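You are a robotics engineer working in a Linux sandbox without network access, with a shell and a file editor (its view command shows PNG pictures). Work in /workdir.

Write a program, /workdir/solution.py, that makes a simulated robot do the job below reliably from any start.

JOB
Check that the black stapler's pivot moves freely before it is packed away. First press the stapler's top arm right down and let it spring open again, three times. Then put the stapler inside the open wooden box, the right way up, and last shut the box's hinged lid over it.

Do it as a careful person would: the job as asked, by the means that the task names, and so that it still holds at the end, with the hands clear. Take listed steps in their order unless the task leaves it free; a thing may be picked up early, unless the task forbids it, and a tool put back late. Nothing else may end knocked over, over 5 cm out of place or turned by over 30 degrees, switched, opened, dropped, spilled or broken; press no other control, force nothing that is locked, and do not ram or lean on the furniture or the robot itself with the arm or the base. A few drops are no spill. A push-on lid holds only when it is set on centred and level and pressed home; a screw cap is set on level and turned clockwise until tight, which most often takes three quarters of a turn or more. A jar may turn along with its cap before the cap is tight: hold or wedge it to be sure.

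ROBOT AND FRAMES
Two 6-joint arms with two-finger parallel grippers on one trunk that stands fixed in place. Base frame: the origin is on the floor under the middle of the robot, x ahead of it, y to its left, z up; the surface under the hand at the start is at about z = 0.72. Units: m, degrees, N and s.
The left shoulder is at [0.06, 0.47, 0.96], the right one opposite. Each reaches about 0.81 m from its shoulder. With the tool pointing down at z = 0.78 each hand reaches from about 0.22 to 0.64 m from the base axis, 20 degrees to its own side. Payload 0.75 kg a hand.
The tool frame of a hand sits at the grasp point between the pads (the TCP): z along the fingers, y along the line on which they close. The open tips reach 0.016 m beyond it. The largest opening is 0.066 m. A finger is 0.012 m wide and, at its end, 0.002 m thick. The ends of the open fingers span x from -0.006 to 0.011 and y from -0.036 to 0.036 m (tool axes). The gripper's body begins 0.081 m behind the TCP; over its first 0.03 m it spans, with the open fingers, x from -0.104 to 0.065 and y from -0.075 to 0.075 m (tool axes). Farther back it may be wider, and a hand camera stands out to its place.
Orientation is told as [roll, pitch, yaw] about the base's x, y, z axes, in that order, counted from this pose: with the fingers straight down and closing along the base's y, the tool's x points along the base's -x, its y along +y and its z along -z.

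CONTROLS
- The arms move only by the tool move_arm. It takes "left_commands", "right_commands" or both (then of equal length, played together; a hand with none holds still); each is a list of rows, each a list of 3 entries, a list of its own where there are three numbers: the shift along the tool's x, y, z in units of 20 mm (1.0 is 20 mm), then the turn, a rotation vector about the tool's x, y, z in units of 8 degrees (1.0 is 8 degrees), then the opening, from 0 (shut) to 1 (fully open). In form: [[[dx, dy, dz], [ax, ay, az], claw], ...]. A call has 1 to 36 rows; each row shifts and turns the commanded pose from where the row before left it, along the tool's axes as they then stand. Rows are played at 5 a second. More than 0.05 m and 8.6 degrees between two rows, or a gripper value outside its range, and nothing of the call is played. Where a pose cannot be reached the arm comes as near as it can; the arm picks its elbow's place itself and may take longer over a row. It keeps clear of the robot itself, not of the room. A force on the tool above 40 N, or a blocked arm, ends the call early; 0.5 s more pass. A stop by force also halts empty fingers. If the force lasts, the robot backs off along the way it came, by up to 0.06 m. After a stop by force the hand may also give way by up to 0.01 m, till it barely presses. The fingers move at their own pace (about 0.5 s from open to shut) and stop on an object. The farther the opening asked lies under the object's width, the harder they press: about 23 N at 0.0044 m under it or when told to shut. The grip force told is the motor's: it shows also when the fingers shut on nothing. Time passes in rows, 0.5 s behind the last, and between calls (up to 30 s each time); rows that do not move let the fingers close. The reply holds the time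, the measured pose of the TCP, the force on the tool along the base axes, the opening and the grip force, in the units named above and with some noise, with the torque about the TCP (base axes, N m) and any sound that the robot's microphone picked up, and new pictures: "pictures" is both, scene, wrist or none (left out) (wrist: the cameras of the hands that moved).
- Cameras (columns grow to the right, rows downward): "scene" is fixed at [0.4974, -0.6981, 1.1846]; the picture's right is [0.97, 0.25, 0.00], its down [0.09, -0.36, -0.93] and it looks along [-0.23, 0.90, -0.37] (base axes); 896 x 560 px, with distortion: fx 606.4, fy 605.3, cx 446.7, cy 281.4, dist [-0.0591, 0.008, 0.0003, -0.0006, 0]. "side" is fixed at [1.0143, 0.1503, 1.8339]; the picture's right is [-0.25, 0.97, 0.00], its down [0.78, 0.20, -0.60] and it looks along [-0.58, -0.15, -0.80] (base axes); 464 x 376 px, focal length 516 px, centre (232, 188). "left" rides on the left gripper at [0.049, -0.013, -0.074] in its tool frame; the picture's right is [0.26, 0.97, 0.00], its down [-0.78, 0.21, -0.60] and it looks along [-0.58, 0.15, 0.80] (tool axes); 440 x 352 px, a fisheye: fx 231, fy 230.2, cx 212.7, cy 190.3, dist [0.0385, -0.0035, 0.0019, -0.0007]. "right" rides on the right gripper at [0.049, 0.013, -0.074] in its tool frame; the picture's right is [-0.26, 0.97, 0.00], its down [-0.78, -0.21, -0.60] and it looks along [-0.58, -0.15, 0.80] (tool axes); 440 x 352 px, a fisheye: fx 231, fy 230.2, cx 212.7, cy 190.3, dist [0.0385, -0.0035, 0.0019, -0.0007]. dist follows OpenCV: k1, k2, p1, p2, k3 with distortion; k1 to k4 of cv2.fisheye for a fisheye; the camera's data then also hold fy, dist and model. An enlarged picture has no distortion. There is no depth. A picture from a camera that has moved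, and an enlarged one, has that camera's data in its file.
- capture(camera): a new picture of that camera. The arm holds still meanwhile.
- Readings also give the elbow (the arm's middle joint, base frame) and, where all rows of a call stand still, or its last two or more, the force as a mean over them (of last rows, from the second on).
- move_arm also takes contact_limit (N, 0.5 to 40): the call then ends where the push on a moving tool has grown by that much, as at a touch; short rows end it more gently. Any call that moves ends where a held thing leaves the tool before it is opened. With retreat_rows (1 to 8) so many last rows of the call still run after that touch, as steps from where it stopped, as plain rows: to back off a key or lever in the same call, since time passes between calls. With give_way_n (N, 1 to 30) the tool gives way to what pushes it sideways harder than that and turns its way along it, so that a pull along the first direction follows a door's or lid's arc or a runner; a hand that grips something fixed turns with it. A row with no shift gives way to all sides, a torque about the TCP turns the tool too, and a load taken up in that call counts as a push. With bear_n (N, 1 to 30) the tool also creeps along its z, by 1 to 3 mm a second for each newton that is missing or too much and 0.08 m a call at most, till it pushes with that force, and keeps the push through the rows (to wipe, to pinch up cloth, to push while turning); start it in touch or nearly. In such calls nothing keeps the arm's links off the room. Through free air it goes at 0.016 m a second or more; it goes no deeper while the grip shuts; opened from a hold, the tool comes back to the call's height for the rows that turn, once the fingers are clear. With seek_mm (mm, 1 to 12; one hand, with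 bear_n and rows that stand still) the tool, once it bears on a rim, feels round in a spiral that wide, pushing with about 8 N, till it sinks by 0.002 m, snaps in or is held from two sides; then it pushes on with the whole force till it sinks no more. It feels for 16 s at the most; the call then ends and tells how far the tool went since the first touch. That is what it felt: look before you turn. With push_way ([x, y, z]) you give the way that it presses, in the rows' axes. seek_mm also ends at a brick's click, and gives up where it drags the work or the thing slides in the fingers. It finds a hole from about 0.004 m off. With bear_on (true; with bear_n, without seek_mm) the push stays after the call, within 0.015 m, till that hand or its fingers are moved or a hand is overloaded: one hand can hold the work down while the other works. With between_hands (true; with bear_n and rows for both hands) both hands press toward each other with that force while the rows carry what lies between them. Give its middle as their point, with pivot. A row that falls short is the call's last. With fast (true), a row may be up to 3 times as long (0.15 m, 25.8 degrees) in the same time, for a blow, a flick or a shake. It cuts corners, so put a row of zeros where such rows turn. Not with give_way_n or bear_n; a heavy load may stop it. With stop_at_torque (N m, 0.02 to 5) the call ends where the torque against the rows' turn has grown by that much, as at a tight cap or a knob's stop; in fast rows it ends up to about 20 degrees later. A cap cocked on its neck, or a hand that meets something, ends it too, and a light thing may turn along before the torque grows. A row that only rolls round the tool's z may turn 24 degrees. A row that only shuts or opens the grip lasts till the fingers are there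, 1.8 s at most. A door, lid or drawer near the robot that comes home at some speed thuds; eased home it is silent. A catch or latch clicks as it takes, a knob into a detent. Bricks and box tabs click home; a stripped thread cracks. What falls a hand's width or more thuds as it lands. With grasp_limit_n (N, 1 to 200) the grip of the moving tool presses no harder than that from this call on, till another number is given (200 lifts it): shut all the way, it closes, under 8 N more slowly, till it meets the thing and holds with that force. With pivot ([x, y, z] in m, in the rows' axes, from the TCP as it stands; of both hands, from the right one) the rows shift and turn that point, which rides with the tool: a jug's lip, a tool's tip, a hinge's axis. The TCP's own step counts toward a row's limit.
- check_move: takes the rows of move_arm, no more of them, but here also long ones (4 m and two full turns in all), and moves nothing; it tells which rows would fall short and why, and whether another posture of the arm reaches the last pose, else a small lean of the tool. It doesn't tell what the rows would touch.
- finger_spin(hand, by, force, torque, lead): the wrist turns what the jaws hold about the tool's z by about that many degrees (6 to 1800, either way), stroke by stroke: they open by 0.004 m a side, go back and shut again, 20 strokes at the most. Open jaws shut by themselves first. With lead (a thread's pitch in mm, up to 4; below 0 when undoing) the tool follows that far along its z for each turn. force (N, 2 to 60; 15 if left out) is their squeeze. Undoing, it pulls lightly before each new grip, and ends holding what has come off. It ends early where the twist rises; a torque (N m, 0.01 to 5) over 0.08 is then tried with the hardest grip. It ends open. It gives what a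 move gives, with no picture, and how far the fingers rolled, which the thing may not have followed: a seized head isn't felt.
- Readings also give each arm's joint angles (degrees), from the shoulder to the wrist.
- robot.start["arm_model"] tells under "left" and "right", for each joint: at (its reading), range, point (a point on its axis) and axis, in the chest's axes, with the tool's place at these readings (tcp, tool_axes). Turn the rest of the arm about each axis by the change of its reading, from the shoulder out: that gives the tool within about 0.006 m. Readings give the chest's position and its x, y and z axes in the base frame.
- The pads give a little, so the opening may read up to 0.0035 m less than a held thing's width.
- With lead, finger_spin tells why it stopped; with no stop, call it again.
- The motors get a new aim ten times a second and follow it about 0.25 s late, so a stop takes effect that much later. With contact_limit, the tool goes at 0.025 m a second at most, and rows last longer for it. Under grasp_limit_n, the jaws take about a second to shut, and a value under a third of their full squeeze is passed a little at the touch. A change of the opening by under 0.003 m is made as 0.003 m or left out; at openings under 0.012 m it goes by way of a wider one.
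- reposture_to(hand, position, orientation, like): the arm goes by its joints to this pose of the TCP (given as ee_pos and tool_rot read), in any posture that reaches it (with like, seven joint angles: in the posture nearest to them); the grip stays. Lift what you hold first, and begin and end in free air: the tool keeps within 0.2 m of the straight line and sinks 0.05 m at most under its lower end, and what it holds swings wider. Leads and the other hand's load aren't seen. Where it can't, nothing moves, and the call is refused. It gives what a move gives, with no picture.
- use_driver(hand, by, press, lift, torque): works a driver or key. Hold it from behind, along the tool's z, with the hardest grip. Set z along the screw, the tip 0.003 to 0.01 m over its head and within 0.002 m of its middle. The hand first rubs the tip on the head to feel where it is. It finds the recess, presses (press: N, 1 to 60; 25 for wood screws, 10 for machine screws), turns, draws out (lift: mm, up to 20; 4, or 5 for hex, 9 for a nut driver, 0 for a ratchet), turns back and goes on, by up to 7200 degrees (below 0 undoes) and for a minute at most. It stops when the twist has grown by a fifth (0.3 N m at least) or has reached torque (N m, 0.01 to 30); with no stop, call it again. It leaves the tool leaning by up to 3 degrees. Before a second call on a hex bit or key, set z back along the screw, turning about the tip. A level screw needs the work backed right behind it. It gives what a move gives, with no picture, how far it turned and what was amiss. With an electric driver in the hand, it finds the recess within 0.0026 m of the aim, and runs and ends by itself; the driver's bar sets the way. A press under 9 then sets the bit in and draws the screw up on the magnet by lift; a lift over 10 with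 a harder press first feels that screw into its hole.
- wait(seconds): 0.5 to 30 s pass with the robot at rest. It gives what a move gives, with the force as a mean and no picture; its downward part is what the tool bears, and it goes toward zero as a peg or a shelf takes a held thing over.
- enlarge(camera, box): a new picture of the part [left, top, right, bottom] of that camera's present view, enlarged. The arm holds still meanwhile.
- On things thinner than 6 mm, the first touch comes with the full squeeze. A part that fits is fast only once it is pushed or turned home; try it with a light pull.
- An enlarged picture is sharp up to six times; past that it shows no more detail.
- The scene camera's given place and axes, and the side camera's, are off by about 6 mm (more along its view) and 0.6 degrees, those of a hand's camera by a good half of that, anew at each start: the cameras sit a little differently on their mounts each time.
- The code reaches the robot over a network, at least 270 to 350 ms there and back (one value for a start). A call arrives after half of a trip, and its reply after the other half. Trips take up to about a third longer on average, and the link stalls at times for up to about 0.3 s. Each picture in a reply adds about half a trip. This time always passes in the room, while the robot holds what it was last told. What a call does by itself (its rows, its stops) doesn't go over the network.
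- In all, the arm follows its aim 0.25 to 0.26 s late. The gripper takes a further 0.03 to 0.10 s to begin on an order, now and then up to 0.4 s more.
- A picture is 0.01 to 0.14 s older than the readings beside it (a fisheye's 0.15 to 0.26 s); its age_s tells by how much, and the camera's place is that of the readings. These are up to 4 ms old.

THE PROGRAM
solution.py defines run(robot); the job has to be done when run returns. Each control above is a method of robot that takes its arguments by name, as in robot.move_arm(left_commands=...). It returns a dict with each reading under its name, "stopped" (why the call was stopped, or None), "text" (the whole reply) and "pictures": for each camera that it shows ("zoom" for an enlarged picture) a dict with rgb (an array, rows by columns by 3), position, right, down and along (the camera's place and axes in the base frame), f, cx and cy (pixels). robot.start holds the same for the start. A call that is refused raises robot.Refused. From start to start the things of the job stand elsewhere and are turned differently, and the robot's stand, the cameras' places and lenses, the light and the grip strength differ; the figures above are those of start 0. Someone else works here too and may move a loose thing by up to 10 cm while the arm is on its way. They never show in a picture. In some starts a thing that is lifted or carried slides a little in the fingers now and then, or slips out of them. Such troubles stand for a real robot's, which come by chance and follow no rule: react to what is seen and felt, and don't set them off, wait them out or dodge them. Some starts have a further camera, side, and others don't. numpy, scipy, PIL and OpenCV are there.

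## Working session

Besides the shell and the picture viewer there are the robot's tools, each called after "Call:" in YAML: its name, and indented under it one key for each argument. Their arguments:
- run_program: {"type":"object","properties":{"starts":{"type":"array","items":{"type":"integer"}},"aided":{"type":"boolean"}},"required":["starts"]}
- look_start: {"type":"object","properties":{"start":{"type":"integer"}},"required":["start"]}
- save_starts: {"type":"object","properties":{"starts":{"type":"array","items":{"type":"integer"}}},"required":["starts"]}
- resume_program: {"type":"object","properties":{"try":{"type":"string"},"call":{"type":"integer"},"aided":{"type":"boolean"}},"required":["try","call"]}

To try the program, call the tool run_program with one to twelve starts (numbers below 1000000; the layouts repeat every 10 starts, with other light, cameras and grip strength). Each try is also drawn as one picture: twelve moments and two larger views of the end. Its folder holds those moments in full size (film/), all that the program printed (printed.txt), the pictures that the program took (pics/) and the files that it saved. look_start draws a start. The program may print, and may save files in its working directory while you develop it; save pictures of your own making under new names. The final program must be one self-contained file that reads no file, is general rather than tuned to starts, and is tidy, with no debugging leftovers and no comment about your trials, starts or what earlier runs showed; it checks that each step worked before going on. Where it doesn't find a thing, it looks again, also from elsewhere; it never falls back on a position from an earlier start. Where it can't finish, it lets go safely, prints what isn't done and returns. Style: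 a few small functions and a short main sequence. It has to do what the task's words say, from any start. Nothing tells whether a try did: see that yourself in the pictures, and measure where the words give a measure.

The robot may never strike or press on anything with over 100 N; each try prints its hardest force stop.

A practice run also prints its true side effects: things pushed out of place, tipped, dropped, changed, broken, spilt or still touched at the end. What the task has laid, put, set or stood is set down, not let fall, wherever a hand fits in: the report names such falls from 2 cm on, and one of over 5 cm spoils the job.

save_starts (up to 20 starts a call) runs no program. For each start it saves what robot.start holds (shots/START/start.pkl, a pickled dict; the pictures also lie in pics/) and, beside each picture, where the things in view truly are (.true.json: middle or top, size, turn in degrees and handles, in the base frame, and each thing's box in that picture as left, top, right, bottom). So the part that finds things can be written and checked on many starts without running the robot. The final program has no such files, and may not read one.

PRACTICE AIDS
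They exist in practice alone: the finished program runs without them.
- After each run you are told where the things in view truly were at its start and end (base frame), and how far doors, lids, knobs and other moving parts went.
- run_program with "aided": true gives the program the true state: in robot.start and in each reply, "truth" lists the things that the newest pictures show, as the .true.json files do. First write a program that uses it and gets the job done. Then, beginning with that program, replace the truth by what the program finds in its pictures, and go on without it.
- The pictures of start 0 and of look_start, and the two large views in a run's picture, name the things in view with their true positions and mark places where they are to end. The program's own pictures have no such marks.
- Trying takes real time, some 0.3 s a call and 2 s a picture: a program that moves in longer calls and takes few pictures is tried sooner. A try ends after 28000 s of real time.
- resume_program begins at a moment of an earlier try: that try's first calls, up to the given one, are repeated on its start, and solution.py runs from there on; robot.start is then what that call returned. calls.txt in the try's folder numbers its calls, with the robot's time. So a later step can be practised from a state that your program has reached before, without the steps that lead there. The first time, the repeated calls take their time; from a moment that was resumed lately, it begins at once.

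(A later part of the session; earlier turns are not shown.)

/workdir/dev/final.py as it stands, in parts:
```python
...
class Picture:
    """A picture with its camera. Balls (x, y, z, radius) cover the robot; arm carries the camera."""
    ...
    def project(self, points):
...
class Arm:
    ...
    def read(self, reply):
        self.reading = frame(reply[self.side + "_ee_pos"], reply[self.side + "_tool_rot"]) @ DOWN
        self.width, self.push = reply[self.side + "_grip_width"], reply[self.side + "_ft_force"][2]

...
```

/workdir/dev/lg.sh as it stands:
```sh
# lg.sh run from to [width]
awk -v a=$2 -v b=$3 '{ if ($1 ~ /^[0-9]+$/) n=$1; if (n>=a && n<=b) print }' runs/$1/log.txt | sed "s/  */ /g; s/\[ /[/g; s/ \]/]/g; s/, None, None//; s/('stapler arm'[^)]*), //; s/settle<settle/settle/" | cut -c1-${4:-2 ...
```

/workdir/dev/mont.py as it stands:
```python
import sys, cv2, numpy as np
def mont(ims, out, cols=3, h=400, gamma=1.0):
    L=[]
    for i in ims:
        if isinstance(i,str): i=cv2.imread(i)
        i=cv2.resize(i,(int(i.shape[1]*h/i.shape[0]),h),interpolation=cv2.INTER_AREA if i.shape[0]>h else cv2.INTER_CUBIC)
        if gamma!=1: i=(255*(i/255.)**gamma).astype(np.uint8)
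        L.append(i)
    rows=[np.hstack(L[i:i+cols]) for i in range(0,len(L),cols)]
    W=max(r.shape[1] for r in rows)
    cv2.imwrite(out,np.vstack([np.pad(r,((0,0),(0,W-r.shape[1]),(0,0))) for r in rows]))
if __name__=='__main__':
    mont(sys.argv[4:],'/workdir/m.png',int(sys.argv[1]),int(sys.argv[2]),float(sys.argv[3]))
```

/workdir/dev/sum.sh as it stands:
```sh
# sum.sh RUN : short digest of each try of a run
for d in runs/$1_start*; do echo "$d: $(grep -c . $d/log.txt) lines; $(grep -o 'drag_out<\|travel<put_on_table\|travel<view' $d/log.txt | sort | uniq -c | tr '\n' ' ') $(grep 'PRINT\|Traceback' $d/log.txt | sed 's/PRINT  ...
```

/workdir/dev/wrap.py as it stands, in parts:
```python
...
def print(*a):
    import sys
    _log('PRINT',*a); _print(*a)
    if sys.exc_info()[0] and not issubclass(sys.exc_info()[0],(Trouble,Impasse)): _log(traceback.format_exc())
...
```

Call:
run_program:
  starts: [111,112,113,114,115,116]
  aided: false

```text
start 111: the program ran to its end; ended at 229 s after 149 calls; force stops 0; side effects: none; picture: runs/029_start111/film.png
truly, at the start (base frame, m): stapler arm middle [0.288, 0.262, 0.761], turned to -0.0 degrees (shut 0.0, open 9.0); stapler middle [0.286, 0.261, 0.736], turned 29.0 degrees; block box top [0.489, 0.098, 0.726], turned 178.0 degrees; block box lid middle [0.581, 0.095, 0.858], turned to 104.0 degrees (shut 0.0, open 104.0); block box middle [0.489, 0.098, 0.754], turned 178.0 degrees; eraser middle [0.352, 0.426, 0.726], turned -135.0 degrees; USB cable connector middle [0.452, -0.301, 0.723], turned -135.0 degrees; USB cable connector middle [0.528, -0.293, 0.723], turned 45.0 degrees; USB cable middle [0.53, -0.304, 0.722]
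truly, at the end (base frame, m): stapler arm middle [0.487, 0.097, 0.767], turned to -0.0 degrees (shut 0.0, open 9.0); stapler middle [0.487, 0.096, 0.742], turned 86.0 degrees; block box top [0.489, 0.098, 0.726], turned 178.0 degrees; block box lid middle [0.487, 0.098, 0.792], turned to -0.0 degrees (shut 0.0, open 104.0); USB cable connector middle [0.452, -0.301, 0.723], turned -135.0 degrees; eraser middle [0.352, 0.426, 0.726], turned -135.0 degrees; USB cable connector middle [0.528, -0.293, 0.723], turned 45.0 degrees; USB cable middle [0.53, -0.304, 0.722]
truly, parts that move: stapler arm turns from 0 (shut) to 9 (open) degrees: -0 at the start, -0 to 9 on the way, -0 at the end; block box lid turns from 0 (shut) to 104 (open) degrees: 104 at the start, -0 to 104 on the way, -0 at the end

start 112: the program ran to its end; ended at 895 s after 388 calls; force stops 1, the hardest at 40 N; side effects: block box was pushed out of place; picture: runs/029_start112/film.png
truly, at the start (base frame, m): stapler arm middle [0.274, -0.085, 0.761], turned to -0.0 degrees (shut 0.0, open 9.0); stapler middle [0.275, -0.085, 0.736], turned -166.0 degrees; block box top [0.291, -0.251, 0.726], turned 178.0 degrees; block box lid middle [0.383, -0.254, 0.858], turned to 104.0 degrees (shut 0.0, open 104.0); block box middle [0.291, -0.251, 0.754], turned 178.0 degrees; USB cable connector middle [0.166, -0.58, 0.723], turned 0.0 degrees; ream of paper middle [0.47, -0.68, 0.746], turned 170.0 degrees; USB cable middle [0.16, -0.59, 0.722]
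truly, at the end (base frame, m): stapler arm middle [0.468, -0.181, 0.767], turned to -0.0 degrees (shut 0.0, open 9.0); stapler middle [0.468, -0.18, 0.742], turned -70.0 degrees; block box top [0.476, -0.163, 0.726], turned -136.0 degrees; block box lid middle [0.475, -0.164, 0.792], turned to -0.0 degrees (shut 0.0, open 104.0); block box middle [0.476, -0.163, 0.754], turned -136.0 degrees
truly, parts that move: stapler arm turns from 0 (shut) to 9 (open) degrees: -0 at the start, -0 to 9 on the way, -0 at the end; block box lid turns from 0 (shut) to 104 (open) degrees: 104 at the start, -0 to 104 on the way, -0 at the end
pack_stapler: the right arm was stopped: stopped in row 21 (right hand): the force on the tool passed its limit at 40 N (the readings are from after the stop); the commanded pose is now the measured one
pack_stapler: there is no room or reach for it
pack_stapler: there is no room or reach for it
pack_stapler: there is no room or reach for it
pack_stapler: the stapler is not to be seen
pack_stapler: the stapler is not to be seen
pack_stapler: there is no room or reach for it
pack_stapler: the fingers did not close on the stapler as planned
pack_stapler: the stapler is not where it was

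start 113: the program ran to its end; ended at 229 s after 143 calls; force stops 0; side effects: none; picture: runs/029_start113/film.png
truly, at the start (base frame, m): stapler arm middle [0.29, 0.184, 0.761], turned to -0.0 degrees (shut 0.0, open 9.0); stapler middle [0.289, 0.183, 0.736], turned 32.0 degrees; block box top [0.601, 0.086, 0.726], turned -104.0 degrees; block box lid middle [0.623, 0.176, 0.858], turned to 104.0 degrees (shut 0.0, open 104.0); eraser middle [0.448, 0.378, 0.726], turned -135.0 degrees; USB cable connector middle [0.452, -0.301, 0.723], turned -135.0 degrees; block box middle [0.601, 0.086, 0.754], turned -104.0 degrees; USB cable connector middle [0.528, -0.293, 0.723], turned 45.0 degrees; USB cable middle [0.53, -0.304, 0.722]
truly, at the end (base frame, m): stapler arm middle [0.603, 0.086, 0.767], turned to -0.0 degrees (shut 0.0, open 9.0); stapler middle [0.604, 0.086, 0.742], turned 175.0 degrees; block box top [0.601, 0.086, 0.726], turned -104.0 degrees; block box lid middle [0.601, 0.084, 0.792], turned to -0.0 degrees (shut 0.0, open 104.0); eraser middle [0.448, 0.378, 0.726], turned -135.0 degrees; USB cable connector middle [0.452, -0.301, 0.723], turned -135.0 degrees
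truly, parts that move: stapler arm turns from 0 (shut) to 9 (open) degrees: -0 at the start, -0 to 9 on the way, -0 at the end; block box lid turns from 0 (shut) to 104 (open) degrees: 104 at the start, -0 to 104 on the way, -0 at the end

start 114: the program ran to its end; ended at 232 s after 145 calls; force stops 0; side effects: none; picture: runs/029_start114/film.png
truly, at the start (base frame, m): stapler arm middle [0.246, 0.247, 0.761], turned to -0.0 degrees (shut 0.0, open 9.0); stapler middle [0.247, 0.248, 0.736], turned -147.0 degrees; block box top [0.468, 0.04, 0.726], turned -109.0 degrees; block box lid middle [0.498, 0.127, 0.858], turned to 104.0 degrees (shut 0.0, open 104.0); eraser middle [0.447, 0.376, 0.726], turned -135.0 degrees; block box middle [0.468, 0.04, 0.754], turned -109.0 degrees; USB cable connector middle [0.452, -0.301, 0.723], turned -135.0 degrees
truly, at the end (base frame, m): stapler arm middle [0.468, 0.04, 0.767], turned to -0.0 degrees (shut 0.0, open 9.0); stapler middle [0.467, 0.04, 0.742], turned -3.0 degrees; block box top [0.468, 0.04, 0.726], turned -109.0 degrees; block box lid middle [0.467, 0.038, 0.792], turned to -0.0 degrees (shut 0.0, open 104.0); eraser middle [0.447, 0.376, 0.726], turned -135.0 degrees; USB cable connector middle [0.452, -0.301, 0.723], turned -135.0 degrees; block box middle [0.468, 0.04, 0.754], turned -109.0 degrees
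truly, parts that move: stapler arm turns from 0 (shut) to 9 (open) degrees: -0 at the start, -0 to 9 on the way, -0 at the end; block box lid turns from 0 (shut) to 104 (open) degrees: 104 at the start, -0 to 104 on the way, -0 at the end

start 115: the program ran to its end; ended at 224 s after 145 calls; force stops 0; side effects: none; picture: runs/029_start115/film.png
truly, at the start (base frame, m): stapler arm middle [0.316, 0.185, 0.761], turned to -0.0 degrees (shut 0.0, open 9.0); stapler middle [0.317, 0.186, 0.736], turned -137.0 degrees; block box top [0.482, -0.061, 0.726], turned -117.0 degrees; block box lid middle [0.524, 0.021, 0.858], turned to 104.0 degrees (shut 0.0, open 104.0); eraser middle [0.441, 0.229, 0.726], turned -135.0 degrees; block box middle [0.482, -0.061, 0.754], turned -117.0 degrees
truly, at the end (base frame, m): stapler arm middle [0.487, -0.058, 0.767], turned to -0.0 degrees (shut 0.0, open 9.0); stapler middle [0.488, -0.059, 0.742], turned 168.0 degrees; block box top [0.482, -0.058, 0.726], turned -118.0 degrees; block box lid middle [0.481, -0.06, 0.792], turned to -0.0 degrees (shut 0.0, open 104.0); eraser middle [0.441, 0.229, 0.726], turned -135.0 degrees
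truly, parts that move: stapler arm turns from 0 (shut) to 9 (open) degrees: -0 at the start, -0 to 9 on the way, -0 at the end; block box lid turns from 0 (shut) to 104 (open) degrees: 104 at the start, -0 to 104 on the way, -0 at the end

start 116: the program ran to its end; ended at 340 s after 219 calls; force stops 0; side effects: none; picture: runs/029_start116/film.png
truly, at the start (base frame, m): stapler arm middle [0.362, 0.127, 0.761], turned to -0.0 degrees (shut 0.0, open 9.0); stapler middle [0.362, 0.129, 0.736], turned -96.0 degrees; block box top [0.561, -0.072, 0.726], turned -57.0 degrees; block box lid middle [0.511, 0.005, 0.858], turned to 104.0 degrees (shut 0.0, open 104.0); block box middle [0.561, -0.072, 0.754], turned -57.0 degrees
truly, at the end (base frame, m): stapler arm middle [0.565, -0.072, 0.767], turned to -0.0 degrees (shut 0.0, open 9.0); block box lid middle [0.562, -0.074, 0.792], turned to -0.0 degrees (shut 0.0, open 104.0); eraser middle [0.522, 0.327, 0.726], turned -135.0 degrees
truly, parts that move: stapler arm turns from 0 (shut) to 9 (open) degrees: -0 at the start, -0 to 9 on the way, -0 at the end; block box lid turns from 0 (shut) to 104 (open) degrees: 104 at the start, -0 to 104 on the way, -0 at the end
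test_pivot: the stapler is not where it was
pack_stapler: the stapler has to be gripped anew
```

Call:
run_program:
  starts: [117,118,119,120,121,122]
  aided: false

```text
start 117: the program ran to its end; ended at 222 s after 152 calls; force stops 0; side effects: none; picture: runs/030_start117/film.png
truly, at the start (base frame, m): stapler arm middle [0.367, 0.123, 0.761], turned to -0.0 degrees (shut 0.0, open 9.0); stapler middle [0.368, 0.124, 0.736], turned -148.0 degrees; block box top [0.438, -0.034, 0.726], turned -139.0 degrees; block box lid middle [0.507, 0.027, 0.858], turned to 104.0 degrees (shut 0.0, open 104.0); block box middle [0.438, -0.034, 0.754], turned -139.0 degrees; USB cable connector middle [0.452, -0.301, 0.723], turned -135.0 degrees; eraser middle [0.363, 0.293, 0.726], turned -135.0 degrees; USB cable connector middle [0.528, -0.293, 0.723], turned 45.0 degrees; USB cable middle [0.53, -0.304, 0.722]
truly, at the end (base frame, m): stapler arm middle [0.432, -0.041, 0.767], turned to -0.0 degrees (shut 0.0, open 9.0); stapler middle [0.433, -0.043, 0.742], turned 123.0 degrees; block box top [0.438, -0.034, 0.726], turned -139.0 degrees; block box lid middle [0.437, -0.035, 0.792], turned to -0.0 degrees (shut 0.0, open 104.0); eraser middle [0.363, 0.293, 0.726], turned -135.0 degrees; USB cable connector middle [0.452, -0.301, 0.723], turned -135.0 degrees
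truly, parts that move: stapler arm turns from 0 (shut) to 9 (open) degrees: -0 at the start, -0 to 9 on the way, -0 at the end; block box lid turns from 0 (shut) to 104 (open) degrees: 104 at the start, -0 to 104 on the way, -0 at the end

start 118: the program ran to its end; ended at 231 s after 156 calls; force stops 0; side effects: none; picture: runs/030_start118/film.png
truly, at the start (base frame, m): stapler arm middle [0.298, 0.153, 0.761], turned to -0.0 degrees (shut 0.0, open 9.0); stapler middle [0.299, 0.154, 0.736], turned -173.0 degrees; block box top [0.478, 0.007, 0.726], turned -158.0 degrees; block box lid middle [0.563, 0.041, 0.858], turned to 104.0 degrees (shut 0.0, open 104.0); block box middle [0.478, 0.007, 0.754], turned -158.0 degrees; eraser middle [0.444, 0.405, 0.726], turned -135.0 degrees
truly, at the end (base frame, m): stapler arm middle [0.484, 0.009, 0.767], turned to -0.0 degrees (shut 0.0, open 9.0); stapler middle [0.483, 0.011, 0.742], turned -60.0 degrees; block box top [0.478, 0.007, 0.726], turned -158.0 degrees; block box lid middle [0.476, 0.006, 0.792], turned to -0.0 degrees (shut 0.0, open 104.0); eraser middle [0.444, 0.405, 0.726], turned -135.0 degrees; block box middle [0.478, 0.007, 0.754], turned -158.0 degrees
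truly, parts that move: stapler arm turns from 0 (shut) to 9 (open) degrees: -0 at the start, -0 to 9 on the way, -0 at the end; block box lid turns from 0 (shut) to 104 (open) degrees: 104 at the start, -0 to 104 on the way, -0 at the end

start 119: the program ran to its end; ended at 272 s after 180 calls; force stops 0; side effects: none; picture: runs/030_start119/film.png
truly, at the start (base frame, m): stapler arm middle [0.328, 0.13, 0.761], turned to -0.0 degrees (shut 0.0, open 9.0); stapler middle [0.327, 0.13, 0.736], turned -2.0 degrees; block box top [0.467, -0.015, 0.726], turned -116.0 degrees; block box lid middle [0.508, 0.067, 0.858], turned to 104.0 degrees (shut 0.0, open 104.0); block box middle [0.467, -0.015, 0.754], turned -116.0 degrees; eraser middle [0.453, 0.312, 0.726], turned -135.0 degrees
truly, at the end (base frame, m): stapler arm middle [0.47, -0.023, 0.767], turned to -0.0 degrees (shut 0.0, open 9.0); stapler middle [0.472, -0.023, 0.742], turned 169.0 degrees; block box top [0.467, -0.015, 0.726], turned -116.0 degrees; block box lid middle [0.466, -0.016, 0.792], turned to -0.0 degrees (shut 0.0, open 104.0); eraser middle [0.453, 0.312, 0.726], turned -135.0 degrees
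truly, parts that move: stapler arm turns from 0 (shut) to 9 (open) degrees: -0 at the start, -0 to 9 on the way, -0 at the end; block box lid turns from 0 (shut) to 104 (open) degrees: 104 at the start, -0 to 104 on the way, -0 at the end

start 120: the program ran to its end; ended at 236 s after 154 calls; force stops 0; side effects: none; picture: runs/030_start120/film.png
truly, at the start (base frame, m): stapler arm middle [0.323, 0.076, 0.761], turned to -0.0 degrees (shut 0.0, open 9.0); stapler middle [0.322, 0.076, 0.736], turned 26.0 degrees; block box top [0.52, -0.011, 0.726], turned -67.0 degrees; block box lid middle [0.485, 0.073, 0.858], turned to 104.0 degrees (shut 0.0, open 104.0); eraser middle [0.432, 0.291, 0.726], turned -135.0 degrees; block box middle [0.52, -0.011, 0.754], turned -67.0 degrees; USB cable connector middle [0.487, -0.336, 0.723], turned -135.0 degrees; USB cable connector middle [0.563, -0.329, 0.723], turned 45.0 degrees; USB cable middle [0.566, -0.339, 0.722]
truly, at the end (base frame, m): stapler arm middle [0.517, -0.032, 0.767], turned to -0.0 degrees (shut 0.0, open 9.0); stapler middle [0.519, -0.032, 0.742], turned -165.0 degrees; block box top [0.52, -0.012, 0.726], turned -67.0 degrees; block box lid middle [0.521, -0.013, 0.792], turned to -0.0 degrees (shut 0.0, open 104.0); eraser middle [0.432, 0.291, 0.726], turned -135.0 degrees; USB cable connector middle [0.487, -0.336, 0.723], turned -135.0 degrees; USB cable connector middle [0.563, -0.329, 0.723], turned 45.0 degrees; USB cable middle [0.566, -0.339, 0.722]
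truly, parts that move: stapler arm turns from 0 (shut) to 9 (open) degrees: -0 at the start, -0 to 9 on the way, -0 at the end; block box lid turns from 0 (shut) to 104 (open) degrees: 104 at the start, -0 to 104 on the way, -0 at the end

start 121: the program ran to its end; ended at 210 s after 144 calls; force stops 0; side effects: none; picture: runs/030_start121/film.png
truly, at the start (base frame, m): stapler arm middle [0.288, 0.262, 0.761], turned to -0.0 degrees (shut 0.0, open 9.0); stapler middle [0.286, 0.261, 0.736], turned 29.0 degrees; block box top [0.489, 0.098, 0.726], turned 178.0 degrees; block box lid middle [0.581, 0.095, 0.858], turned to 104.0 degrees (shut 0.0, open 104.0); block box middle [0.489, 0.098, 0.754], turned 178.0 degrees; USB cable connector middle [0.452, -0.301, 0.723], turned -135.0 degrees; USB cable connector middle [0.528, -0.293, 0.723], turned 45.0 degrees; USB cable middle [0.53, -0.304, 0.722]
truly, at the end (base frame, m): stapler arm middle [0.479, 0.099, 0.767], turned to -0.0 degrees (shut 0.0, open 9.0); stapler middle [0.479, 0.098, 0.742], turned 87.0 degrees; block box top [0.49, 0.097, 0.726], turned 178.0 degrees; block box lid middle [0.488, 0.098, 0.792], turned to -0.0 degrees (shut 0.0, open 104.0); eraser middle [0.352, 0.426, 0.726], turned -135.0 degrees; USB cable connector middle [0.452, -0.301, 0.723], turned -135.0 degrees; USB cable connector middle [0.528, -0.293, 0.723], turned 45.0 degrees; USB cable middle [0.53, -0.304, 0.722]
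truly, parts that move: stapler arm turns from 0 (shut) to 9 (open) degrees: -0 at the start, -0 to 9 on the way, -0 at the end; block box lid turns from 0 (shut) to 104 (open) degrees: 104 at the start, -0 to 104 on the way, -0 at the end

start 122: the program ran to its end; ended at 340 s after 227 calls; force stops 0; side effects: none; picture: runs/030_start122/film.png
truly, at the start (base frame, m): stapler arm middle [0.274, -0.085, 0.761], turned to -0.0 degrees (shut 0.0, open 9.0); stapler middle [0.275, -0.085, 0.736], turned -166.0 degrees; block box top [0.291, -0.251, 0.726], turned 178.0 degrees; block box lid middle [0.383, -0.254, 0.858], turned to 104.0 degrees (shut 0.0, open 104.0); block box middle [0.291, -0.251, 0.754], turned 178.0 degrees; eraser middle [0.55, -0.018, 0.726], turned 180.0 degrees
truly, at the end (base frame, m): stapler arm middle [0.282, -0.25, 0.767], turned to -0.0 degrees (shut 0.0, open 9.0); stapler middle [0.282, -0.252, 0.742], turned 82.0 degrees; block box top [0.291, -0.251, 0.726], turned 178.0 degrees; block box lid middle [0.289, -0.251, 0.792], turned to -0.0 degrees (shut 0.0, open 104.0); block box middle [0.291, -0.251, 0.754], turned 178.0 degrees; USB cable connector middle [0.165, -0.58, 0.723], turned 0.0 degrees
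truly, parts that move: stapler arm turns from 0 (shut) to 9 (open) degrees: -0 at the start, -0 to 9 on the way, -0 at the end; block box lid turns from 0 (shut) to 104 (open) degrees: 104 at the start, -0 to 104 on the way, -0 at the end
pack_stapler: the stapler is not where it was
```

```bash
cd /workdir; sh dev/sum.sh 029 | cut -c1-200; sh dev/sum.sh 030| cut -c1-200; python3 dev/t29.py 029 030; sh dev/lg.sh 029_start112 88 190 185 | grep -v "settle at\|feel<\|settled"
```

```text
runs/029_start111: 135 lines;    mem 222 cpu 58
runs/029_start112: 334 lines;       9 travel<view  pack_stapler: the right arm was stopped: stopped in row 21 (right hand): the force on the tool passed its limit at 40 N (the readings are from after 
runs/029_start113: 130 lines;    mem 223 cpu 54
runs/029_start114: 130 lines;    mem 225 cpu 53
runs/029_start115: 134 lines;    mem 222 cpu 51
runs/029_start116: 194 lines;       1 travel<put_on_table  test_pivot: the stapler is not where it was|pack_stapler: the stapler has to be gripped anew|  mem 257 cpu 92
runs/030_start117: 138 lines;    mem 223 cpu 35
runs/030_start118: 141 lines;    mem 219 cpu 41
runs/030_start119: 159 lines;       1 drag_out<    mem 237 cpu 44
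runs/030_start120: 141 lines;    mem 224 cpu 36
runs/030_start121: 131 lines;    mem 224 cpu 37
runs/030_start122: 192 lines;       2 drag_out<  pack_stapler: the stapler is not where it was|  mem 263 cpu 60
029_start111 along   7.7 h 42.9 lean   15 w 0.032->0.032 swing [-3, 0]
029_start112 along   8.9 h 41.6 lean  -26 w 0.0313->0.0313 swing [-1, -7]
029_start113 along   8.4 h 42.8 lean   27 w 0.0324->0.0324 swing [1, 2]
029_start114 along   6.4 h 42.6 lean  -24 w 0.033->0.033 swing [8]
029_start115 along   8.8 h 42.9 lean   23 w 0.033->0.033 swing [-1, -4]
029_start116 along   7.9 h 42.3 lean    1 w 0.0323->0.0323 swing [1, 0]
029_start116 along   9.3 h 43.6 lean   23 w 0.0347->0.0347 swing [-1, 0]
030_start117 along   9.8 h 41.2 lean   23 w 0.0317->0.0317 swing [-1, -1]
030_start118 along   9.2 h 43.2 lean  -24 w 0.0333->0.0333 swing [0, -1]
030_start119 along   7.7 h 43.6 lean   27 w 0.033->0.033 swing [0, 0]
030_start120 along   8.0 h 41.6 lean  -25 w 0.033->0.034 swing [-21, -23]
030_start121 along   8.6 h 43.8 lean   15 w 0.0322->0.0322 swing [-1, 1]
030_start122 along  12.0 h 42.4 lean  -24 w 0.0323->0.0339 swing [-24, -23]
 91 t=137 r travel<hover at [0.2666 -0.091 0.8495] lag [2.3 -0.6 0.6 -0.6 -0.9 0.2] F [1.1, 2.8, 6.0] w 0.0655 span 0.484 
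 94 SEE stapler [0.275 -0.0879 0.72 0. -0. -167.2] [0.65 0.7 0.67] [102 59 78] ev 84 others [] [6.2 2.2 -3.3 -3.4 -1.1 0.3 -13.]
100 SEE stapler [0.2738 -0.0863 0.72 0. -0. -168.2] [0.66 0.65 0.67] [97 46 80] ev 80 others [] [5.5 1.8 -3.2 -3.4 -1.1 0.3 -10.1]
101 t=146 r grip<take_hold at [0.2666 -0.0908 0.8081] lag [3.4 -0.8 -1.8 -0.3 -0.7 -0.2] F [3.2, 2.8, 4.6] w 0.0575 span 0.478 
106 t=153 r grip<take_hold at [0.2658 -0.0886 0.7616] lag [2.2 -4.2 -3.2 -1. -0.5 0.1] F [-3.7, -5.8, 4.4] w 0.0313 span 0.48 
109 SEE stapler [0.2751 -0.0892 0.72 -0. -0. -167.4] [0.59 0.64 0.63] [72 21 49] ev 43 others [(41, 1), (24, 22), (19, 21), (16, 39)] [5.2 0.9 -3.2 -3.3 -1. 0.4 -8.8]
110 t=163 r lift<pick_up at [0.264 -0.0955 0.8441] lag [-1.7 -6.7 -24.3 -2.6 1.2 0.] F [-1.7, -2.0, -11.3] w 0.0313 span 0.487 
113 SEE stapler [0.2721 -0.1049 0.81 5.8 -3.6 -168.7] [0.5 0.61 0.64] [70 25 64] ev 40 others [(37, 8), (35, 10), (33, 8), (22, 37), (3, 63)] [1.9 -2.4 -1.3 -3.4 -0.8 0.4 -7.4]
116 t=188 r travel<hover at [0.2781 -0.2562 0.8549] lag [0.5 0.5 1.2 0.2 -0.5 -0.2] F [2.1, 3.8, 3.5] w 0.0313 span 0.395 
119 SEE box [0.2831 -0.2427 0.72 -0. 0. 177.7] [0.67 0.74 0.06] [177 133 17] ev 116 others [] [1.9 -2.4 -1.3 -3.4 -0.8 0.4 -7.4]
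119 SEE stapler [0.2769 -0.2429 0.821 -3.3 -10.3 -76.3] [0.51 0.44 0.45] [67 51 60] ev 25 others [(24, 3), (21, 3), (20, 4), (20, 4), (18, 3), (18, 11)] [1.9 -2.4 -1.3 -3.4 -0.8 0.4 -7.
 !! right hand out of reach, approached as far as the arm can: row 7 (row 7: joint 6 at its end (1 is at the shoulder); short by 0.003 m and 8.0 degrees)
 !! right hand out of reach, approached as far as the arm can: row 1 (row 1: joint 6 at its end (1 is at the shoulder); short by 0.002 m and 7.0 degrees)
 !! right hand out of reach, approached as far as the arm can: row 1 (row 1: joint 6 at its end (1 is at the shoulder); short by 0.001 m and 7.0 degrees)
 !! right hand out of reach, approached as far as the arm can: row 1 (row 1: joint 6 at its end (1 is at the shoulder); short by 0.003 m and 7.0 degrees)
 !! right hand out of reach, approached as far as the arm can: row 1 (row 1: joint 6 at its end (1 is at the shoulder); short by 0.002 m and 7.0 degrees)
 !! right hand out of reach, approached as far as the arm can: row 1 (row 1: joint 6 at its end (1 is at the shoulder); short by 0.002 m and 7.0 degrees)
 !! right hand out of reach, approached as far as the arm can: row 1 (row 1: joint 6 at its end (1 is at the shoulder); short by 0.003 m and 7.0 degrees)
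 !! right hand out of reach, approached as far as the arm can: row 1 (row 1: joint 6 at its end (1 is at the shoulder); short by 0.001 m and 7.0 degrees)
 !! right hand out of reach, approached as far as the arm can: row 1 (row 1: joint 6 at its end (1 is at the shoulder); short by 0.003 m and 7.0 degrees)
 !! right hand out of reach, approached as far as the arm can: row 1 (row 1: joint 6 at its end (1 is at the shoulder); short by 0.004 m and 7.0 degrees)
 !! right hand out of reach, approached as far as the arm can: row 1 (row 1: joint 6 at its end (1 is at the shoulder); short by 0.001 m and 7.0 degrees)
 !! right hand out of reach, approached as far as the arm can: row 1 (row 1: joint 6 at its end (1 is at the shoulder); short by 0.004 m and 7.0 degrees)
 !! right hand out of reach, approached as far as the arm can: row 1 (row 1: joint 6 at its end (1 is at the shoulder); short by 0.004 m and 7.0 degrees)
 !! right hand out of reach, approached as far as the arm can: row 1 (row 1: joint 6 at its end (1 is at the shoulder); short by 0.001 m and 7.0 degrees)
 !! right hand out of reach, approached as far as the arm can: row 1 (row 1: joint 6 at its end (1 is at the shoulder); short by 0.004 m and 7.0 degrees)
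157 t=238 r grip<release at [0.2766 -0.2759 0.7771] lag [18.8 -596.9 215.2 7.9 18.7 116.2] F [1.6, 3.3, 5.6] w 0.0453 span 0.384 
 !! right hand out of reach, approached as far as the arm can: row 20 (row 20: joint 2 at its end (1 is at the shoulder); short by 0.014 m and 2.0 degrees)
158 t=243 r lift<release at [0.4671 -0.1684 0.8257] lag [190.4 107.8 -58.5 2.9 6.5 38.5] F [-19.2, -16.3, 0.6] w 0.0453 span 0.603 stopped in row 21 (right hand): the force on the tool 
PRINT pack_stapler: the right arm was stopped: stopped in row 21 (right hand): the force on the tool passed its limit at 40 N (the readings are from after the stop); the commanded pose 
159 t=244 r grip<withdraw at [0.4672 -0.1683 0.826] lag [0.1 0.1 0.3 -0. -0.1 0.] F [-17.7, -15.4, -0.8] w 0.0453 span 0.603 
 !! right hand out of reach, approached as far as the arm can: row 6 (row 6: joint 5 at its end (1 is at the shoulder); short by 0.011 m and 0.0 degrees)
160 t=246 r lift<withdraw at [0.47 -0.1666 0.8768] lag [2.9 1.7 -15.1 1.1 -1.3 0.2] F [0.9, -0.3, -4.1] w 0.0453 span 0.606 
161 t=253 r travel<park at [0.2981 -0.2822 1.0483] lag [-1.9 -0.2 -11.5 -0.2 0.2 -0.6] F [12.2, 8.5, 5.7] w 0.0453 span 0.423 
163 SEE box [0.4816 -0.1628 0.72 0. -0. -134.7] [0.82 0.86] [154 243] ev 214 others [(-90, 278)]
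164 t=288 r travel<view at [0.22 -0.1934 0.9954] lag [-1.9 -2.1 -4.6 1.1 -1. -0.] F [0.5, 2.2, 7.9] w 0.066 span 0.403 
167 SEE stapler-90 [0.4438 -0.1756 0.7265 -0. -0. 111.1] [0.21 0.26 0.33] [11 92 43] ev -8 others [(18, 378), (17, 372), (5, 470), (4, 466), (0, 69), (-2, 156)] [1.9 -2.4 -1.3 -3.4 -0.8
167 SEE stapler [0.4573 -0.1822 0.7265 0. 0. -75.3] [0.25 0.38 0.47] [7 43 28] ev 3 others [(3, 4), (-4, 152), (-5, 150), (-8, 9), (-9, 153), (-11, 168)] [1.9 -2.4 -1.3 -3.4 -0.8 0.4 -7
168 t=323 r travel<view at [0.2866 -0.2444 0.9255] lag [-1.6 -0.5 -4.4 0.9 -1. -0.2] F [0.5, 2.7, 7.3] w 0.066 span 0.326 
171 SEE stapler [0.478 -0.1836 0.7265 -0. 0. -81.7] [0.14 0.39 0.57] [7 42 73] ev 13 others [(13, 9), (-6, 11), (-16, 168), (-18, 20), (-21, 167), (-22, 173)] [5.5 -0.9 -4.9 -0.9 1.9 -0
175 t=337 r travel<hover at [0.4722 -0.1586 0.8581] lag [-2.2 -0.6 -1.7 0.4 -0.8 0.4] F [0.7, 0.5, 5.3] w 0.066 span 0.524 
178 SEE stapler [0.476 -0.1816 0.7265 0. 0. -80.] [0.24 0.16 0.32] [8 40 114] ev -10 others [(-17, 181), (-27, 208), (-31, 163), (-33, 173)] [5.5 -0.9 -4.9 -0.9 1.9 -0.2 -4.7]
184 SEE stapler [0.4773 -0.1831 0.7265 0. 0. -79.7] [0.24 0.31 0.36] [7 31 111] ev 1 others [(-1, 150), (-13, 179), (-20, 208), (-31, 166)] [5.5 -0.9 -4.9 -0.9 1.9 -0.2 -4.7]
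185 t=354 r grip<take_hold at [0.4708 -0.1568 0.8132] lag [-0.8 -0.8 -6.6 0.5 -0.4 -0.] F [7.3, 5.4, 2.7] w 0.058 span 0.518 
189 t=359 r grip<take_hold at [0.4712 -0.16 0.7714] lag [-0.2 -2. -5.3 0.4 -0.5 -0.1] F [0.1, 1.0, 6.3] w 0.0317 span 0.518 
```

View /workdir/runs/029_start112/film.png

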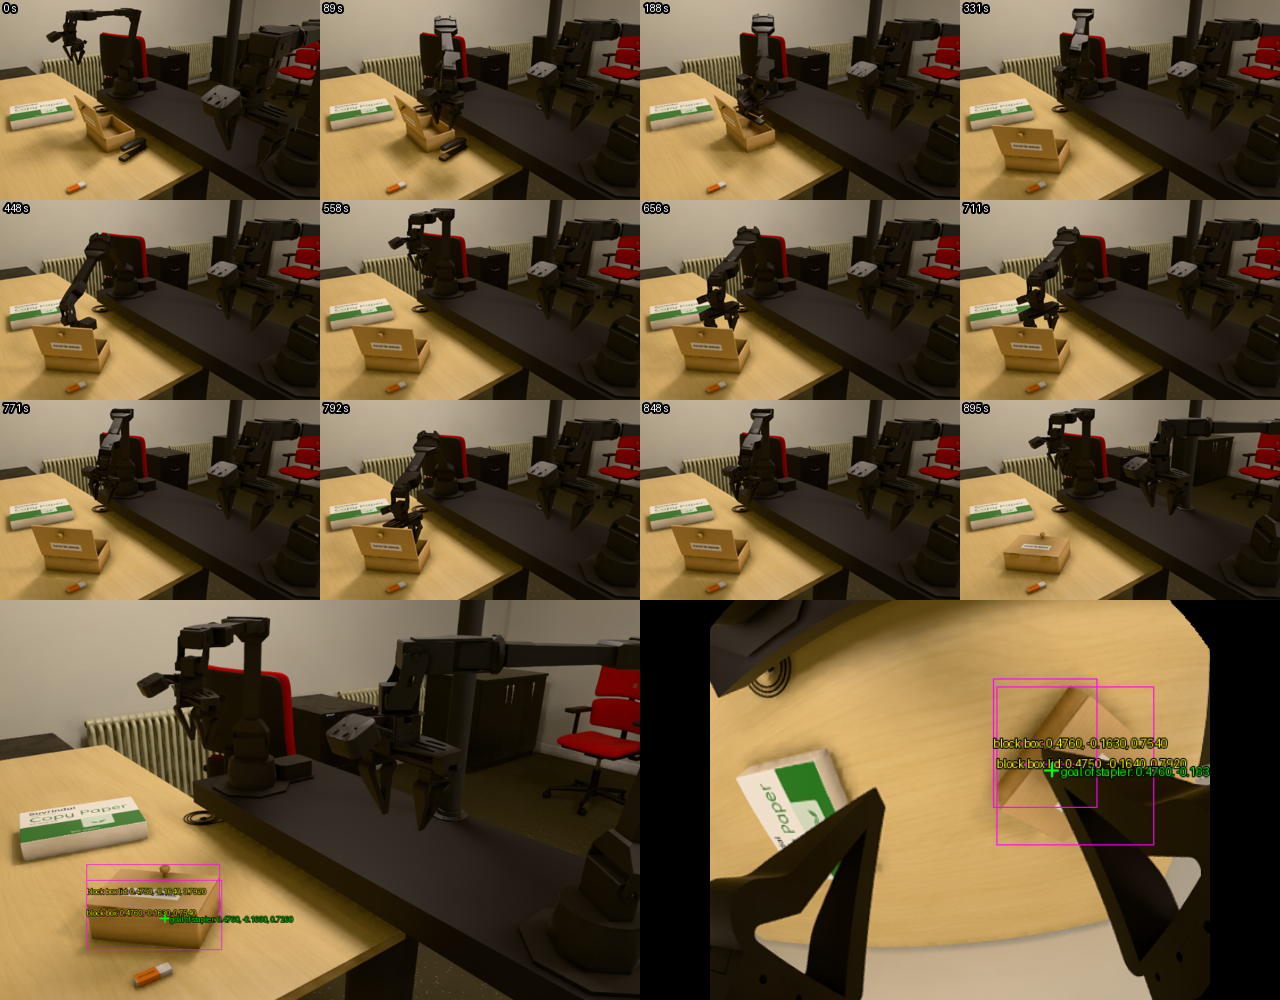

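```bash
cd /workdir; sh dev/lg.sh 029_start112 116 157 150 | grep -v "out of reach" | head -42; grep -c "out of reach" runs/0[12]*/log.txt runs/03*/log.txt | grep -v ":0"; python3 - <<'E'
import pickle
r=pickle.load(open('/workdir/shots/12/start.pkl','rb'))
print({k:v for k,v in r.items() if k not in('pictures','arm_model','text')}.keys())
for j in r['arm_model']['right']['joints'] if 'joints' in r['arm_model']['right'] else [r['arm_model']['right']]: print(j)
E
```

```text
116 t=188 r travel<hover at [0.2781 -0.2562 0.8549] lag [0.5 0.5 1.2 0.2 -0.5 -0.2] F [2.1, 3.8, 3.5] w 0.0313 span 0.395 
119 SEE box [0.2831 -0.2427 0.72 -0. 0. 177.7] [0.67 0.74 0.06] [177 133 17] ev 116 others [] [1.9 -2.4 -1.3 -3.4 -0.8 0.4 -7.4]
119 SEE stapler [0.2769 -0.2429 0.821 -3.3 -10.3 -76.3] [0.51 0.44 0.45] [67 51 60] ev 25 others [(24, 3), (21, 3), (20, 4), (20, 4), (18, 3), (18, 11
120 t=199 r settle at [0.2786 -0.2521 0.8485] lag [-1.6 -32. 9.8 6.1 21.9 130.4] F [-8.1, -7.4, 1.0] w 0.0313 span 0.412 
121 t=200 r settle at [0.28 -0.253 0.8481] lag [-6.8 -69.7 24.1 -4.2 -15.7 -94.5] F [-6.3, -5.3, 1.2] w 0.0313 span 0.412 
122 t=201 r settle at [0.2807 -0.2538 0.848] lag [-11.6 -102. 37.2 2. 6.1 34.7] F [-5.1, -3.9, 1.4] w 0.0313 span 0.412 
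123 t=202 r settle at [0.282 -0.2542 0.8478] lag [-10.1 -138.6 50.5 8.1 27.3 163.3] F [-5.2, -4.8, 2.5] w 0.0313 span 0.412 
124 t=203 r settle at [0.2832 -0.2548 0.8474] lag [-13.7 -176.9 64. -2.7 -9.6 -63.7] F [-2.7, -0.4, 0.6] w 0.0313 span 0.412 
 settled [1.8 -35. 10.6 1.3 20.6 129.7]
125 t=204 r settle at [0.284 -0.2556 0.8474] lag [-13.4 -210.6 78.8 3.7 11.5 63.8] F [-0.9, -0.9, 0.5] w 0.0313 span 0.412 
126 t=205 r settle at [0.2849 -0.2566 0.8473] lag [-9.9 -251.1 94.5 -8.4 -26.7 -163.9] F [-1.5, 0.7, 0.7] w 0.0313 span 0.412 
127 t=206 r settle at [0.286 -0.2575 0.8473] lag [-11.2 -290.5 110.2 -1.4 -4.6 -38.1] F [-1.6, -1.0, 0.7] w 0.0313 span 0.412 
128 t=207 r settle at [0.2871 -0.2583 0.847] lag [-6.3 -327.3 124.8 5.4 15.7 87.3] F [-0.7, -0.4, 0.3] w 0.0313 span 0.412 
129 t=208 r settle at [0.288 -0.2592 0.8469] lag [-1. -371.1 140.7 -7.9 -22.1 -142.8] F [2.0, 3.0, 0.1] w 0.0313 span 0.412 
130 t=209 r settle at [0.2895 -0.26 0.8465] lag [1.1 -411.7 155.7 -0.3 -0.8 -18.9] F [2.7, 4.4, 1.6] w 0.0313 span 0.412 
131 t=210 r settle at [0.2905 -0.2608 0.8461] lag [10.2 -451.6 170.4 6.8 18.3 104.9] F [3.9, 3.4, 0.8] w 0.0313 span 0.412 
132 t=211 r settle at [0.2917 -0.2622 0.8456] lag [18.2 -498.6 185.9 -7.3 -18.3 -127.3] F [5.8, 5.4, 0.3] w 0.0313 span 0.412 
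133 t=212 r settle at [0.2919 -0.2626 0.8452] lag [23. -540.8 200.8 0.6 2.3 -5.2] F [6.1, 7.5, -0.9] w 0.0313 span 0.411 
 settled [10.5 -42.8 63.5 4.7 18.4 124.1]
134 t=213 r feel<put_down at [0.2922 -0.2628 0.8446] lag [34.3 -583.4 205.9 8.1 20. 116.7] F [6.2, 6.5, 0.3] w 0.0313 span 0.411 
135 t=214 r feel<put_down at [0.2919 -0.2639 0.843] lag [34. -584.5 207.7 8. 19.7 116.6] F [5.0, 5.5, 1.9] w 0.0313 span 0.409 
136 t=215 r feel<put_down at [0.2914 -0.2643 0.8411] lag [33.5 -584.9 209.3 7.8 19.5 116.6] F [4.8, 4.2, 3.1] w 0.0313 span 0.408 
137 t=216 r feel<put_down at [0.2916 -0.2641 0.8395] lag [33.7 -584.7 211.2 7.7 19.1 116.5] F [1.6, 3.2, 4.3] w 0.0313 span 0.407 
138 t=218 r feel<put_down at [0.2907 -0.2648 0.8367] lag [32.8 -585.4 211.9 7.7 19. 116.5] F [1.9, 2.8, 4.3] w 0.0313 span 0.405 
139 t=219 r feel<put_down at [0.2897 -0.2659 0.8339] lag [31.8 -586.5 212.6 7.7 19. 116.4] F [2.0, 3.7, 3.7] w 0.0313 span 0.403 
140 t=220 r feel<put_down at [0.2895 -0.2666 0.8295] lag [31.6 -587.3 211.7 7.5 19. 116.5] F [2.6, 3.0, 4.4] w 0.0313 span 0.402 
141 t=221 r feel<put_down at [0.2889 -0.2671 0.8266] lag [31.1 -587.8 212.3 7.5 19. 116.5] F [1.9, 3.4, 4.2] w 0.0313 span 0.401 
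142 t=222 r feel<put_down at [0.2882 -0.2673 0.8237] lag [30.4 -588. 212.9 7.5 19. 116.5] F [2.6, 2.6, 4.7] w 0.0313 span 0.4 
143 t=223 r feel<put_down at [0.2877 -0.268 0.8198] lag [29.9 -588.7 212.5 7.5 18.9 116.4] F [2.5, 2.7, 5.0] w 0.0313 span 0.399 
144 t=224 r feel<put_down at [0.2864 -0.269 0.8172] lag [28.6 -589.7 213.4 7.5 18.9 116.4] F [2.5, 3.7, 4.7] w 0.0313 span 0.397 
145 t=225 r feel<put_down at [0.285 -0.2696 0.8135] lag [27.2 -590.4 213.2 7.5 18.9 116.4] F [2.4, 2.4, 4.6] w 0.0313 span 0.395 
146 t=226 r feel<put_down at [0.2846 -0.2701 0.8107] lag [26.8 -590.9 213.9 7.5 18.9 116.4] F [2.1, 2.7, 4.8] w 0.0313 span 0.394 
147 t=227 r feel<put_down at [0.2842 -0.2706 0.8069] lag [26.4 -591.4 213.6 7.5 18.8 116.4] F [2.0, 3.1, 5.1] w 0.0313 span 0.394 
148 t=228 r feel<put_down at [0.2837 -0.2711 0.8039] lag [25.9 -591.8 214.1 7.9 18.9 116.3] F [1.2, 4.0, 5.3] w 0.0313 span 0.393 
149 t=229 r feel<put_down at [0.2831 -0.2716 0.8] lag [25.3 -592.4 213.6 7.9 18.9 116.4] F [2.5, 3.0, 5.2] w 0.0313 span 0.392 
150 t=230 r feel<put_down at [0.2816 -0.2724 0.7973] lag [23.8 -593.2 214.4 8. 18.9 116.4] F [2.9, 3.1, 4.7] w 0.0313 span 0.391 
151 t=231 r feel<put_down at [0.2809 -0.2733 0.7943] lag [23.2 -594.1 214.9 8. 18.8 116.4] F [2.9, 3.6, 5.3] w 0.0313 span 0.39 
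152 t=232 r feel<put_down at [0.2802 -0.2737 0.7902] lag [22.5 -594.5 214.3 8. 18.8 116.3] F [3.1, 4.3, 5.0] w 0.0313 span 0.389 
153 t=233 r feel<put_down at [0.2789 -0.2747 0.7865] lag [21.2 -595.6 214.1 7.9 18.8 116.3] F [2.7, 2.8, 4.3] w 0.0313 span 0.387 
154 t=234 r feel<put_down at [0.2791 -0.2748 0.7843] lag [21.3 -595.7 215.4 7.8 18.7 116.3] F [2.8, 3.3, 5.7] w 0.0313 span 0.387 
155 t=235 r feel<put_down at [0.279 -0.2752 0.7821] lag [21.2 -596.1 216.7 7.7 18.4 116.4] F [3.8, 4.4, 7.1] w 0.0313 span 0.386 
156 t=236 r feel<put_down at [0.2787 -0.2754 0.7794] lag [20.9 -596.4 217.5 7.4 18.2 116.4] F [4.5, 4.0, 9.8] w 0.0313 span 0.385 
runs/010_start12/log.txt:1
runs/012_start2/log.txt:1
runs/013_start22/log.txt:1
runs/015_start25/log.txt:1
runs/015_start32/log.txt:1
runs/017_start35/log.txt:1
runs/020_start42/log.txt:1
runs/020_start45/log.txt:1
runs/021_start52/log.txt:1
runs/026_start49/log.txt:1
runs/027_start102/log.txt:1
runs/027_start105/log.txt:1
runs/028_start109/log.txt:1
runs/029_start112/log.txt:17
runs/029_start115/log.txt:1
runs/030_start122/log.txt:1
dict_keys(['stopped', 'clock', 'left_ee_pos', 'left_tool_rot', 'left_ft_force', 'left_wrist_torque', 'left_grip_width', 'left_grasp_force', 'left_joint angles', 'left_elbow', 'right_ee_pos', 'right_tool_rot', 'right_ft_force', 'right_wrist_torque', 'right_grip_width', 'right_grasp_force', 'right_joint angles', 'right_elbow', 'chest position', 'chest axes'])
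{'at': [25.71, -18.65, 0.0, 101.29, 0.17, 97.81, 25.61], 'range': [[-175.0, 175.0], [-104.0, 70.0], [0.0, 0.0], [2.0, 178.0], [-175.0, 175.0], [-105.0, 126.0], [-175.0, 175.0]], 'point': [[0.06, -0.47, -0.0481], [0.06, -0.47, 0.0], [0.06, -0.47, 0.0], [0.0244, -0.4871, 0.3033], [0.2031, -0.4011, 0.3289], [0.2925, -0.3581, 0.3417], [0.2916, -0.3581, 0.237]], 'axis': [[0.0, 0.0, 1.0], [-0.4338, 0.901, 0.0], [0.0, 0.0, 0.0], [-0.4338, 0.901, 0.0], [0.8936, 0.4303, 0.128], [-0.4342, 0.9008, 0.003], [-0.0085, -0.0008, -1.0]], 'slides': [False, False, False, False, False, False, False], 'tcp': [0.2908, -0.3582, 0.142], 'tool_axes': [[-1.0, -0.0015, 0.0077], [-0.0015, 1.0, -0.0007], [-0.0077, -0.0008, -1.0]]}
```

```bash
cd /workdir; for d in 020_start42 020_start45 026_start49 027_start102 027_start105 028_start109 029_start115 030_start122; do grep -B1 -A2 "out of reach" runs/$d/log.txt | sed 's/  */ /g; s/hand out of reach, approached as far as the arm can//' | cut -c1-170; echo; done; grep -n "reach\|short" runs/029_start112/calls.txt | head -3; ls runs/029_start112
```

```text
 settled [ 0.1 -0.2 2.8 -0.8 0.2 -0.5]
 !! right : row 9 (row 9: the arm would meet the robot's body; short by 0.003 m and 0.0 degrees)
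154 t=209 r shut_lid<attempt at [ 0.2426 -0.1972 0.8258] lag [29.6 -0.9 -7.5 -0.2 -0.3 0.2] F [2.3, 4.6, -2.1] w 0.0648 span 0.306 
155 t=211 r lift<shut_lid at [ 0.2665 -0.2015 0.8895] lag [ 24.6 -4.5 -18.2 -2.1 0.6 0.3] F [-1.1, -0.7, -11.8] w 0.0648 span 0.329 

 settled [ 0.9 -0.7 0.9 -0. 0.4 0.2]
 !! left : row 12 (row 12: joint 2 at its end (1 is at the shoulder); short by 0.004 m and 0.0 degrees)
155 t=245 l shut_lid<attempt at [ 0.3817 -0.078 0.833 ] lag [ 8.4 15.3 -3.4 -0.2 0.3 0.3] F [2.1, -8.7, 1.8] w 0.0643 span 0.592 
156 t=247 l lift<shut_lid at [ 0.3871 -0.0649 0.8852] lag [ 4.7 14.1 -30.4 2.2 0.6 -0.5] F [6.8, -21.8, -8.2] w 0.0643 span 0.582 

 settled [ 0.2 -0.2 2.7 -0. 0.1 0.1]
 !! left : row 12 (row 12: joint 2 at its end (1 is at the shoulder); short by 0.005 m and 0.0 degrees)
 99 t=608 l shut_lid<attempt at [ 0.3703 -0.0273 0.8359] lag [ 5.5 13.5 0.3 -0. -0.5 -0.5] F [-7.7, 30.8, 3.7] w 0.0643 span 0.597 
100 t=610 l lift<shut_lid at [ 0.3723 -0.014 0.8955] lag [ 1.7 13.8 -22.6 1.6 0.5 -0.7] F [7.0, -24.9, -5.9] w 0.0643 span 0.588 

 settled [ 0.3 0.2 -0. -0.9 -0.3 0. ]
 !! right : row 11 (row 11: the arm would meet the robot's body; short by 0.004 m and 0.0 degrees)
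158 t=271 r shut_lid<attempt at [ 0.2426 -0.1956 0.8259] lag [21.1 -0.8 -5.8 -0.7 -0.2 0.3] F [4.9, 8.7, -4.9] w 0.0642 span 0.305 
 !! heard: thud

 settled [ 0.9 -0.8 -0.3 0.2 0. 0. ]
 !! left : row 12 (row 12: joint 2 at its end (1 is at the shoulder); short by 0.005 m and 0.0 degrees)
142 t=218 l shut_lid<attempt at [ 0.3793 -0.0831 0.8353] lag [ 6.5 13.2 -1.9 -0. 0.6 0. ] F [-5.4, 22.7, 4.8] w 0.0644 span 0.593 
 !! heard: thud

 settled [-0.4 -0.2 -0.7 0.2 -0.2 -0.1]
 !! left : row 10 (row 10: joint 2 at its end (1 is at the shoulder); short by 0.005 m and 0.0 degrees)
141 t=224 l shut_lid<attempt at [ 0.3681 -0.0265 0.8365] lag [ 9.3 17.1 -4. -0.2 -0.2 -0.3] F [-8.1, 30.4, 2.8] w 0.0643 span 0.597 
142 t=227 l lift<shut_lid at [ 0.3735 -0.0103 0.8908] lag [ 5.3 16.4 -28.2 1.7 0.6 -0.4] F [9.2, -33.2, -5.5] w 0.0643 span 0.587 

 settled [ 0.8 -0.1 0.5 0. -0.1 0.1]
 !! left : row 11 (row 11: joint 2 at its end (1 is at the shoulder); short by 0.005 m and 0.0 degrees)
141 t=217 l shut_lid<attempt at [ 0.3772 -0.0768 0.8348] lag [10.6 17.7 -2.1 0.2 0.2 0. ] F [-6.8, 30.6, 5.1] w 0.0644 span 0.594 
142 t=219 l lift<shut_lid at [ 0.385 -0.059 0.8902] lag [ 6.9 18.7 -27.3 2. 0.7 -0.2] F [7.4, -32.7, -8.4] w 0.0644 span 0.581 

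 settled [ 0.9 -0.6 -0.3 -0.8 -0.4 -0.6]
 !! right : row 9 (row 9: the arm would meet the robot's body; short by 0.003 m and 0.0 degrees)
223 t=332 r shut_lid<attempt at [ 0.2505 -0.2126 0.8256] lag [31. 1.4 -5.6 -0. -0.3 0.3] F [4.1, 6.4, -2.9] w 0.0643 span 0.286 
224 t=334 r lift<shut_lid at [ 0.2762 -0.218 0.8933] lag [ 25.4 -4.1 -13.7 -1.5 0.4 0.5] F [-1.2, -1.0, -11.5] w 0.0643 span 0.311 

calls.txt
film
film.png
log.pkl
log.txt
pics
printed.txt
solution.py
```

```bash
cd /workdir; export OMP_NUM_THREADS=1 OPENBLAS_NUM_THREADS=1; cat > dev/t32.py <<'E'
# t32.py RUN_startN ... : raw crops before and after the first lift
exec(open('/workdir/dev/vt.py').read()); import re
arr=lambda l,k=0:np.array(re.findall(r'\[([^\]]*)\]',l)[k].split(),float)
ims=[]
for d in sys.argv[1:]:
    L=open(f'runs/{d}/log.txt').read().split('\n'); P=dict(pickle.load(open(f'runs/{d}/log.pkl','rb'))[0])
    i=[k for k,l in enumerate(L) if 'lift<pick_up' in l][0]; n=int(L[i].split()[0]); g=arr([x for x in L[:i] if 'grip<' in x][-1].split(' at ')[1]); h=arr(L[i].split(' at ')[1])
    for k,pt in [(k,g) for k in (-3,-1)]+[(k,h) for k in (1,3)]:
        c=list(P[n+k]['pictures'].values())[0]; im=(255*(c['rgb'][...,::-1]/255.)**.5).astype(np.uint8)
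        if c.get('model')!='fisheye':
            u,v=Picture(c,np.zeros((0,4))).project(pt[None]); im=cv2.resize(cv2.getRectSubPix(im,(140,140),(float(u[0]),float(v[0]))),None,fx=3,fy=3,interpolation=cv2.INTER_CUBIC)
        ims.append(im)
mont(ims,'m.png',4,380)
E
python3 dev/t32.py 030_start120 030_start122 028_start110
```

```text
(no output)
```

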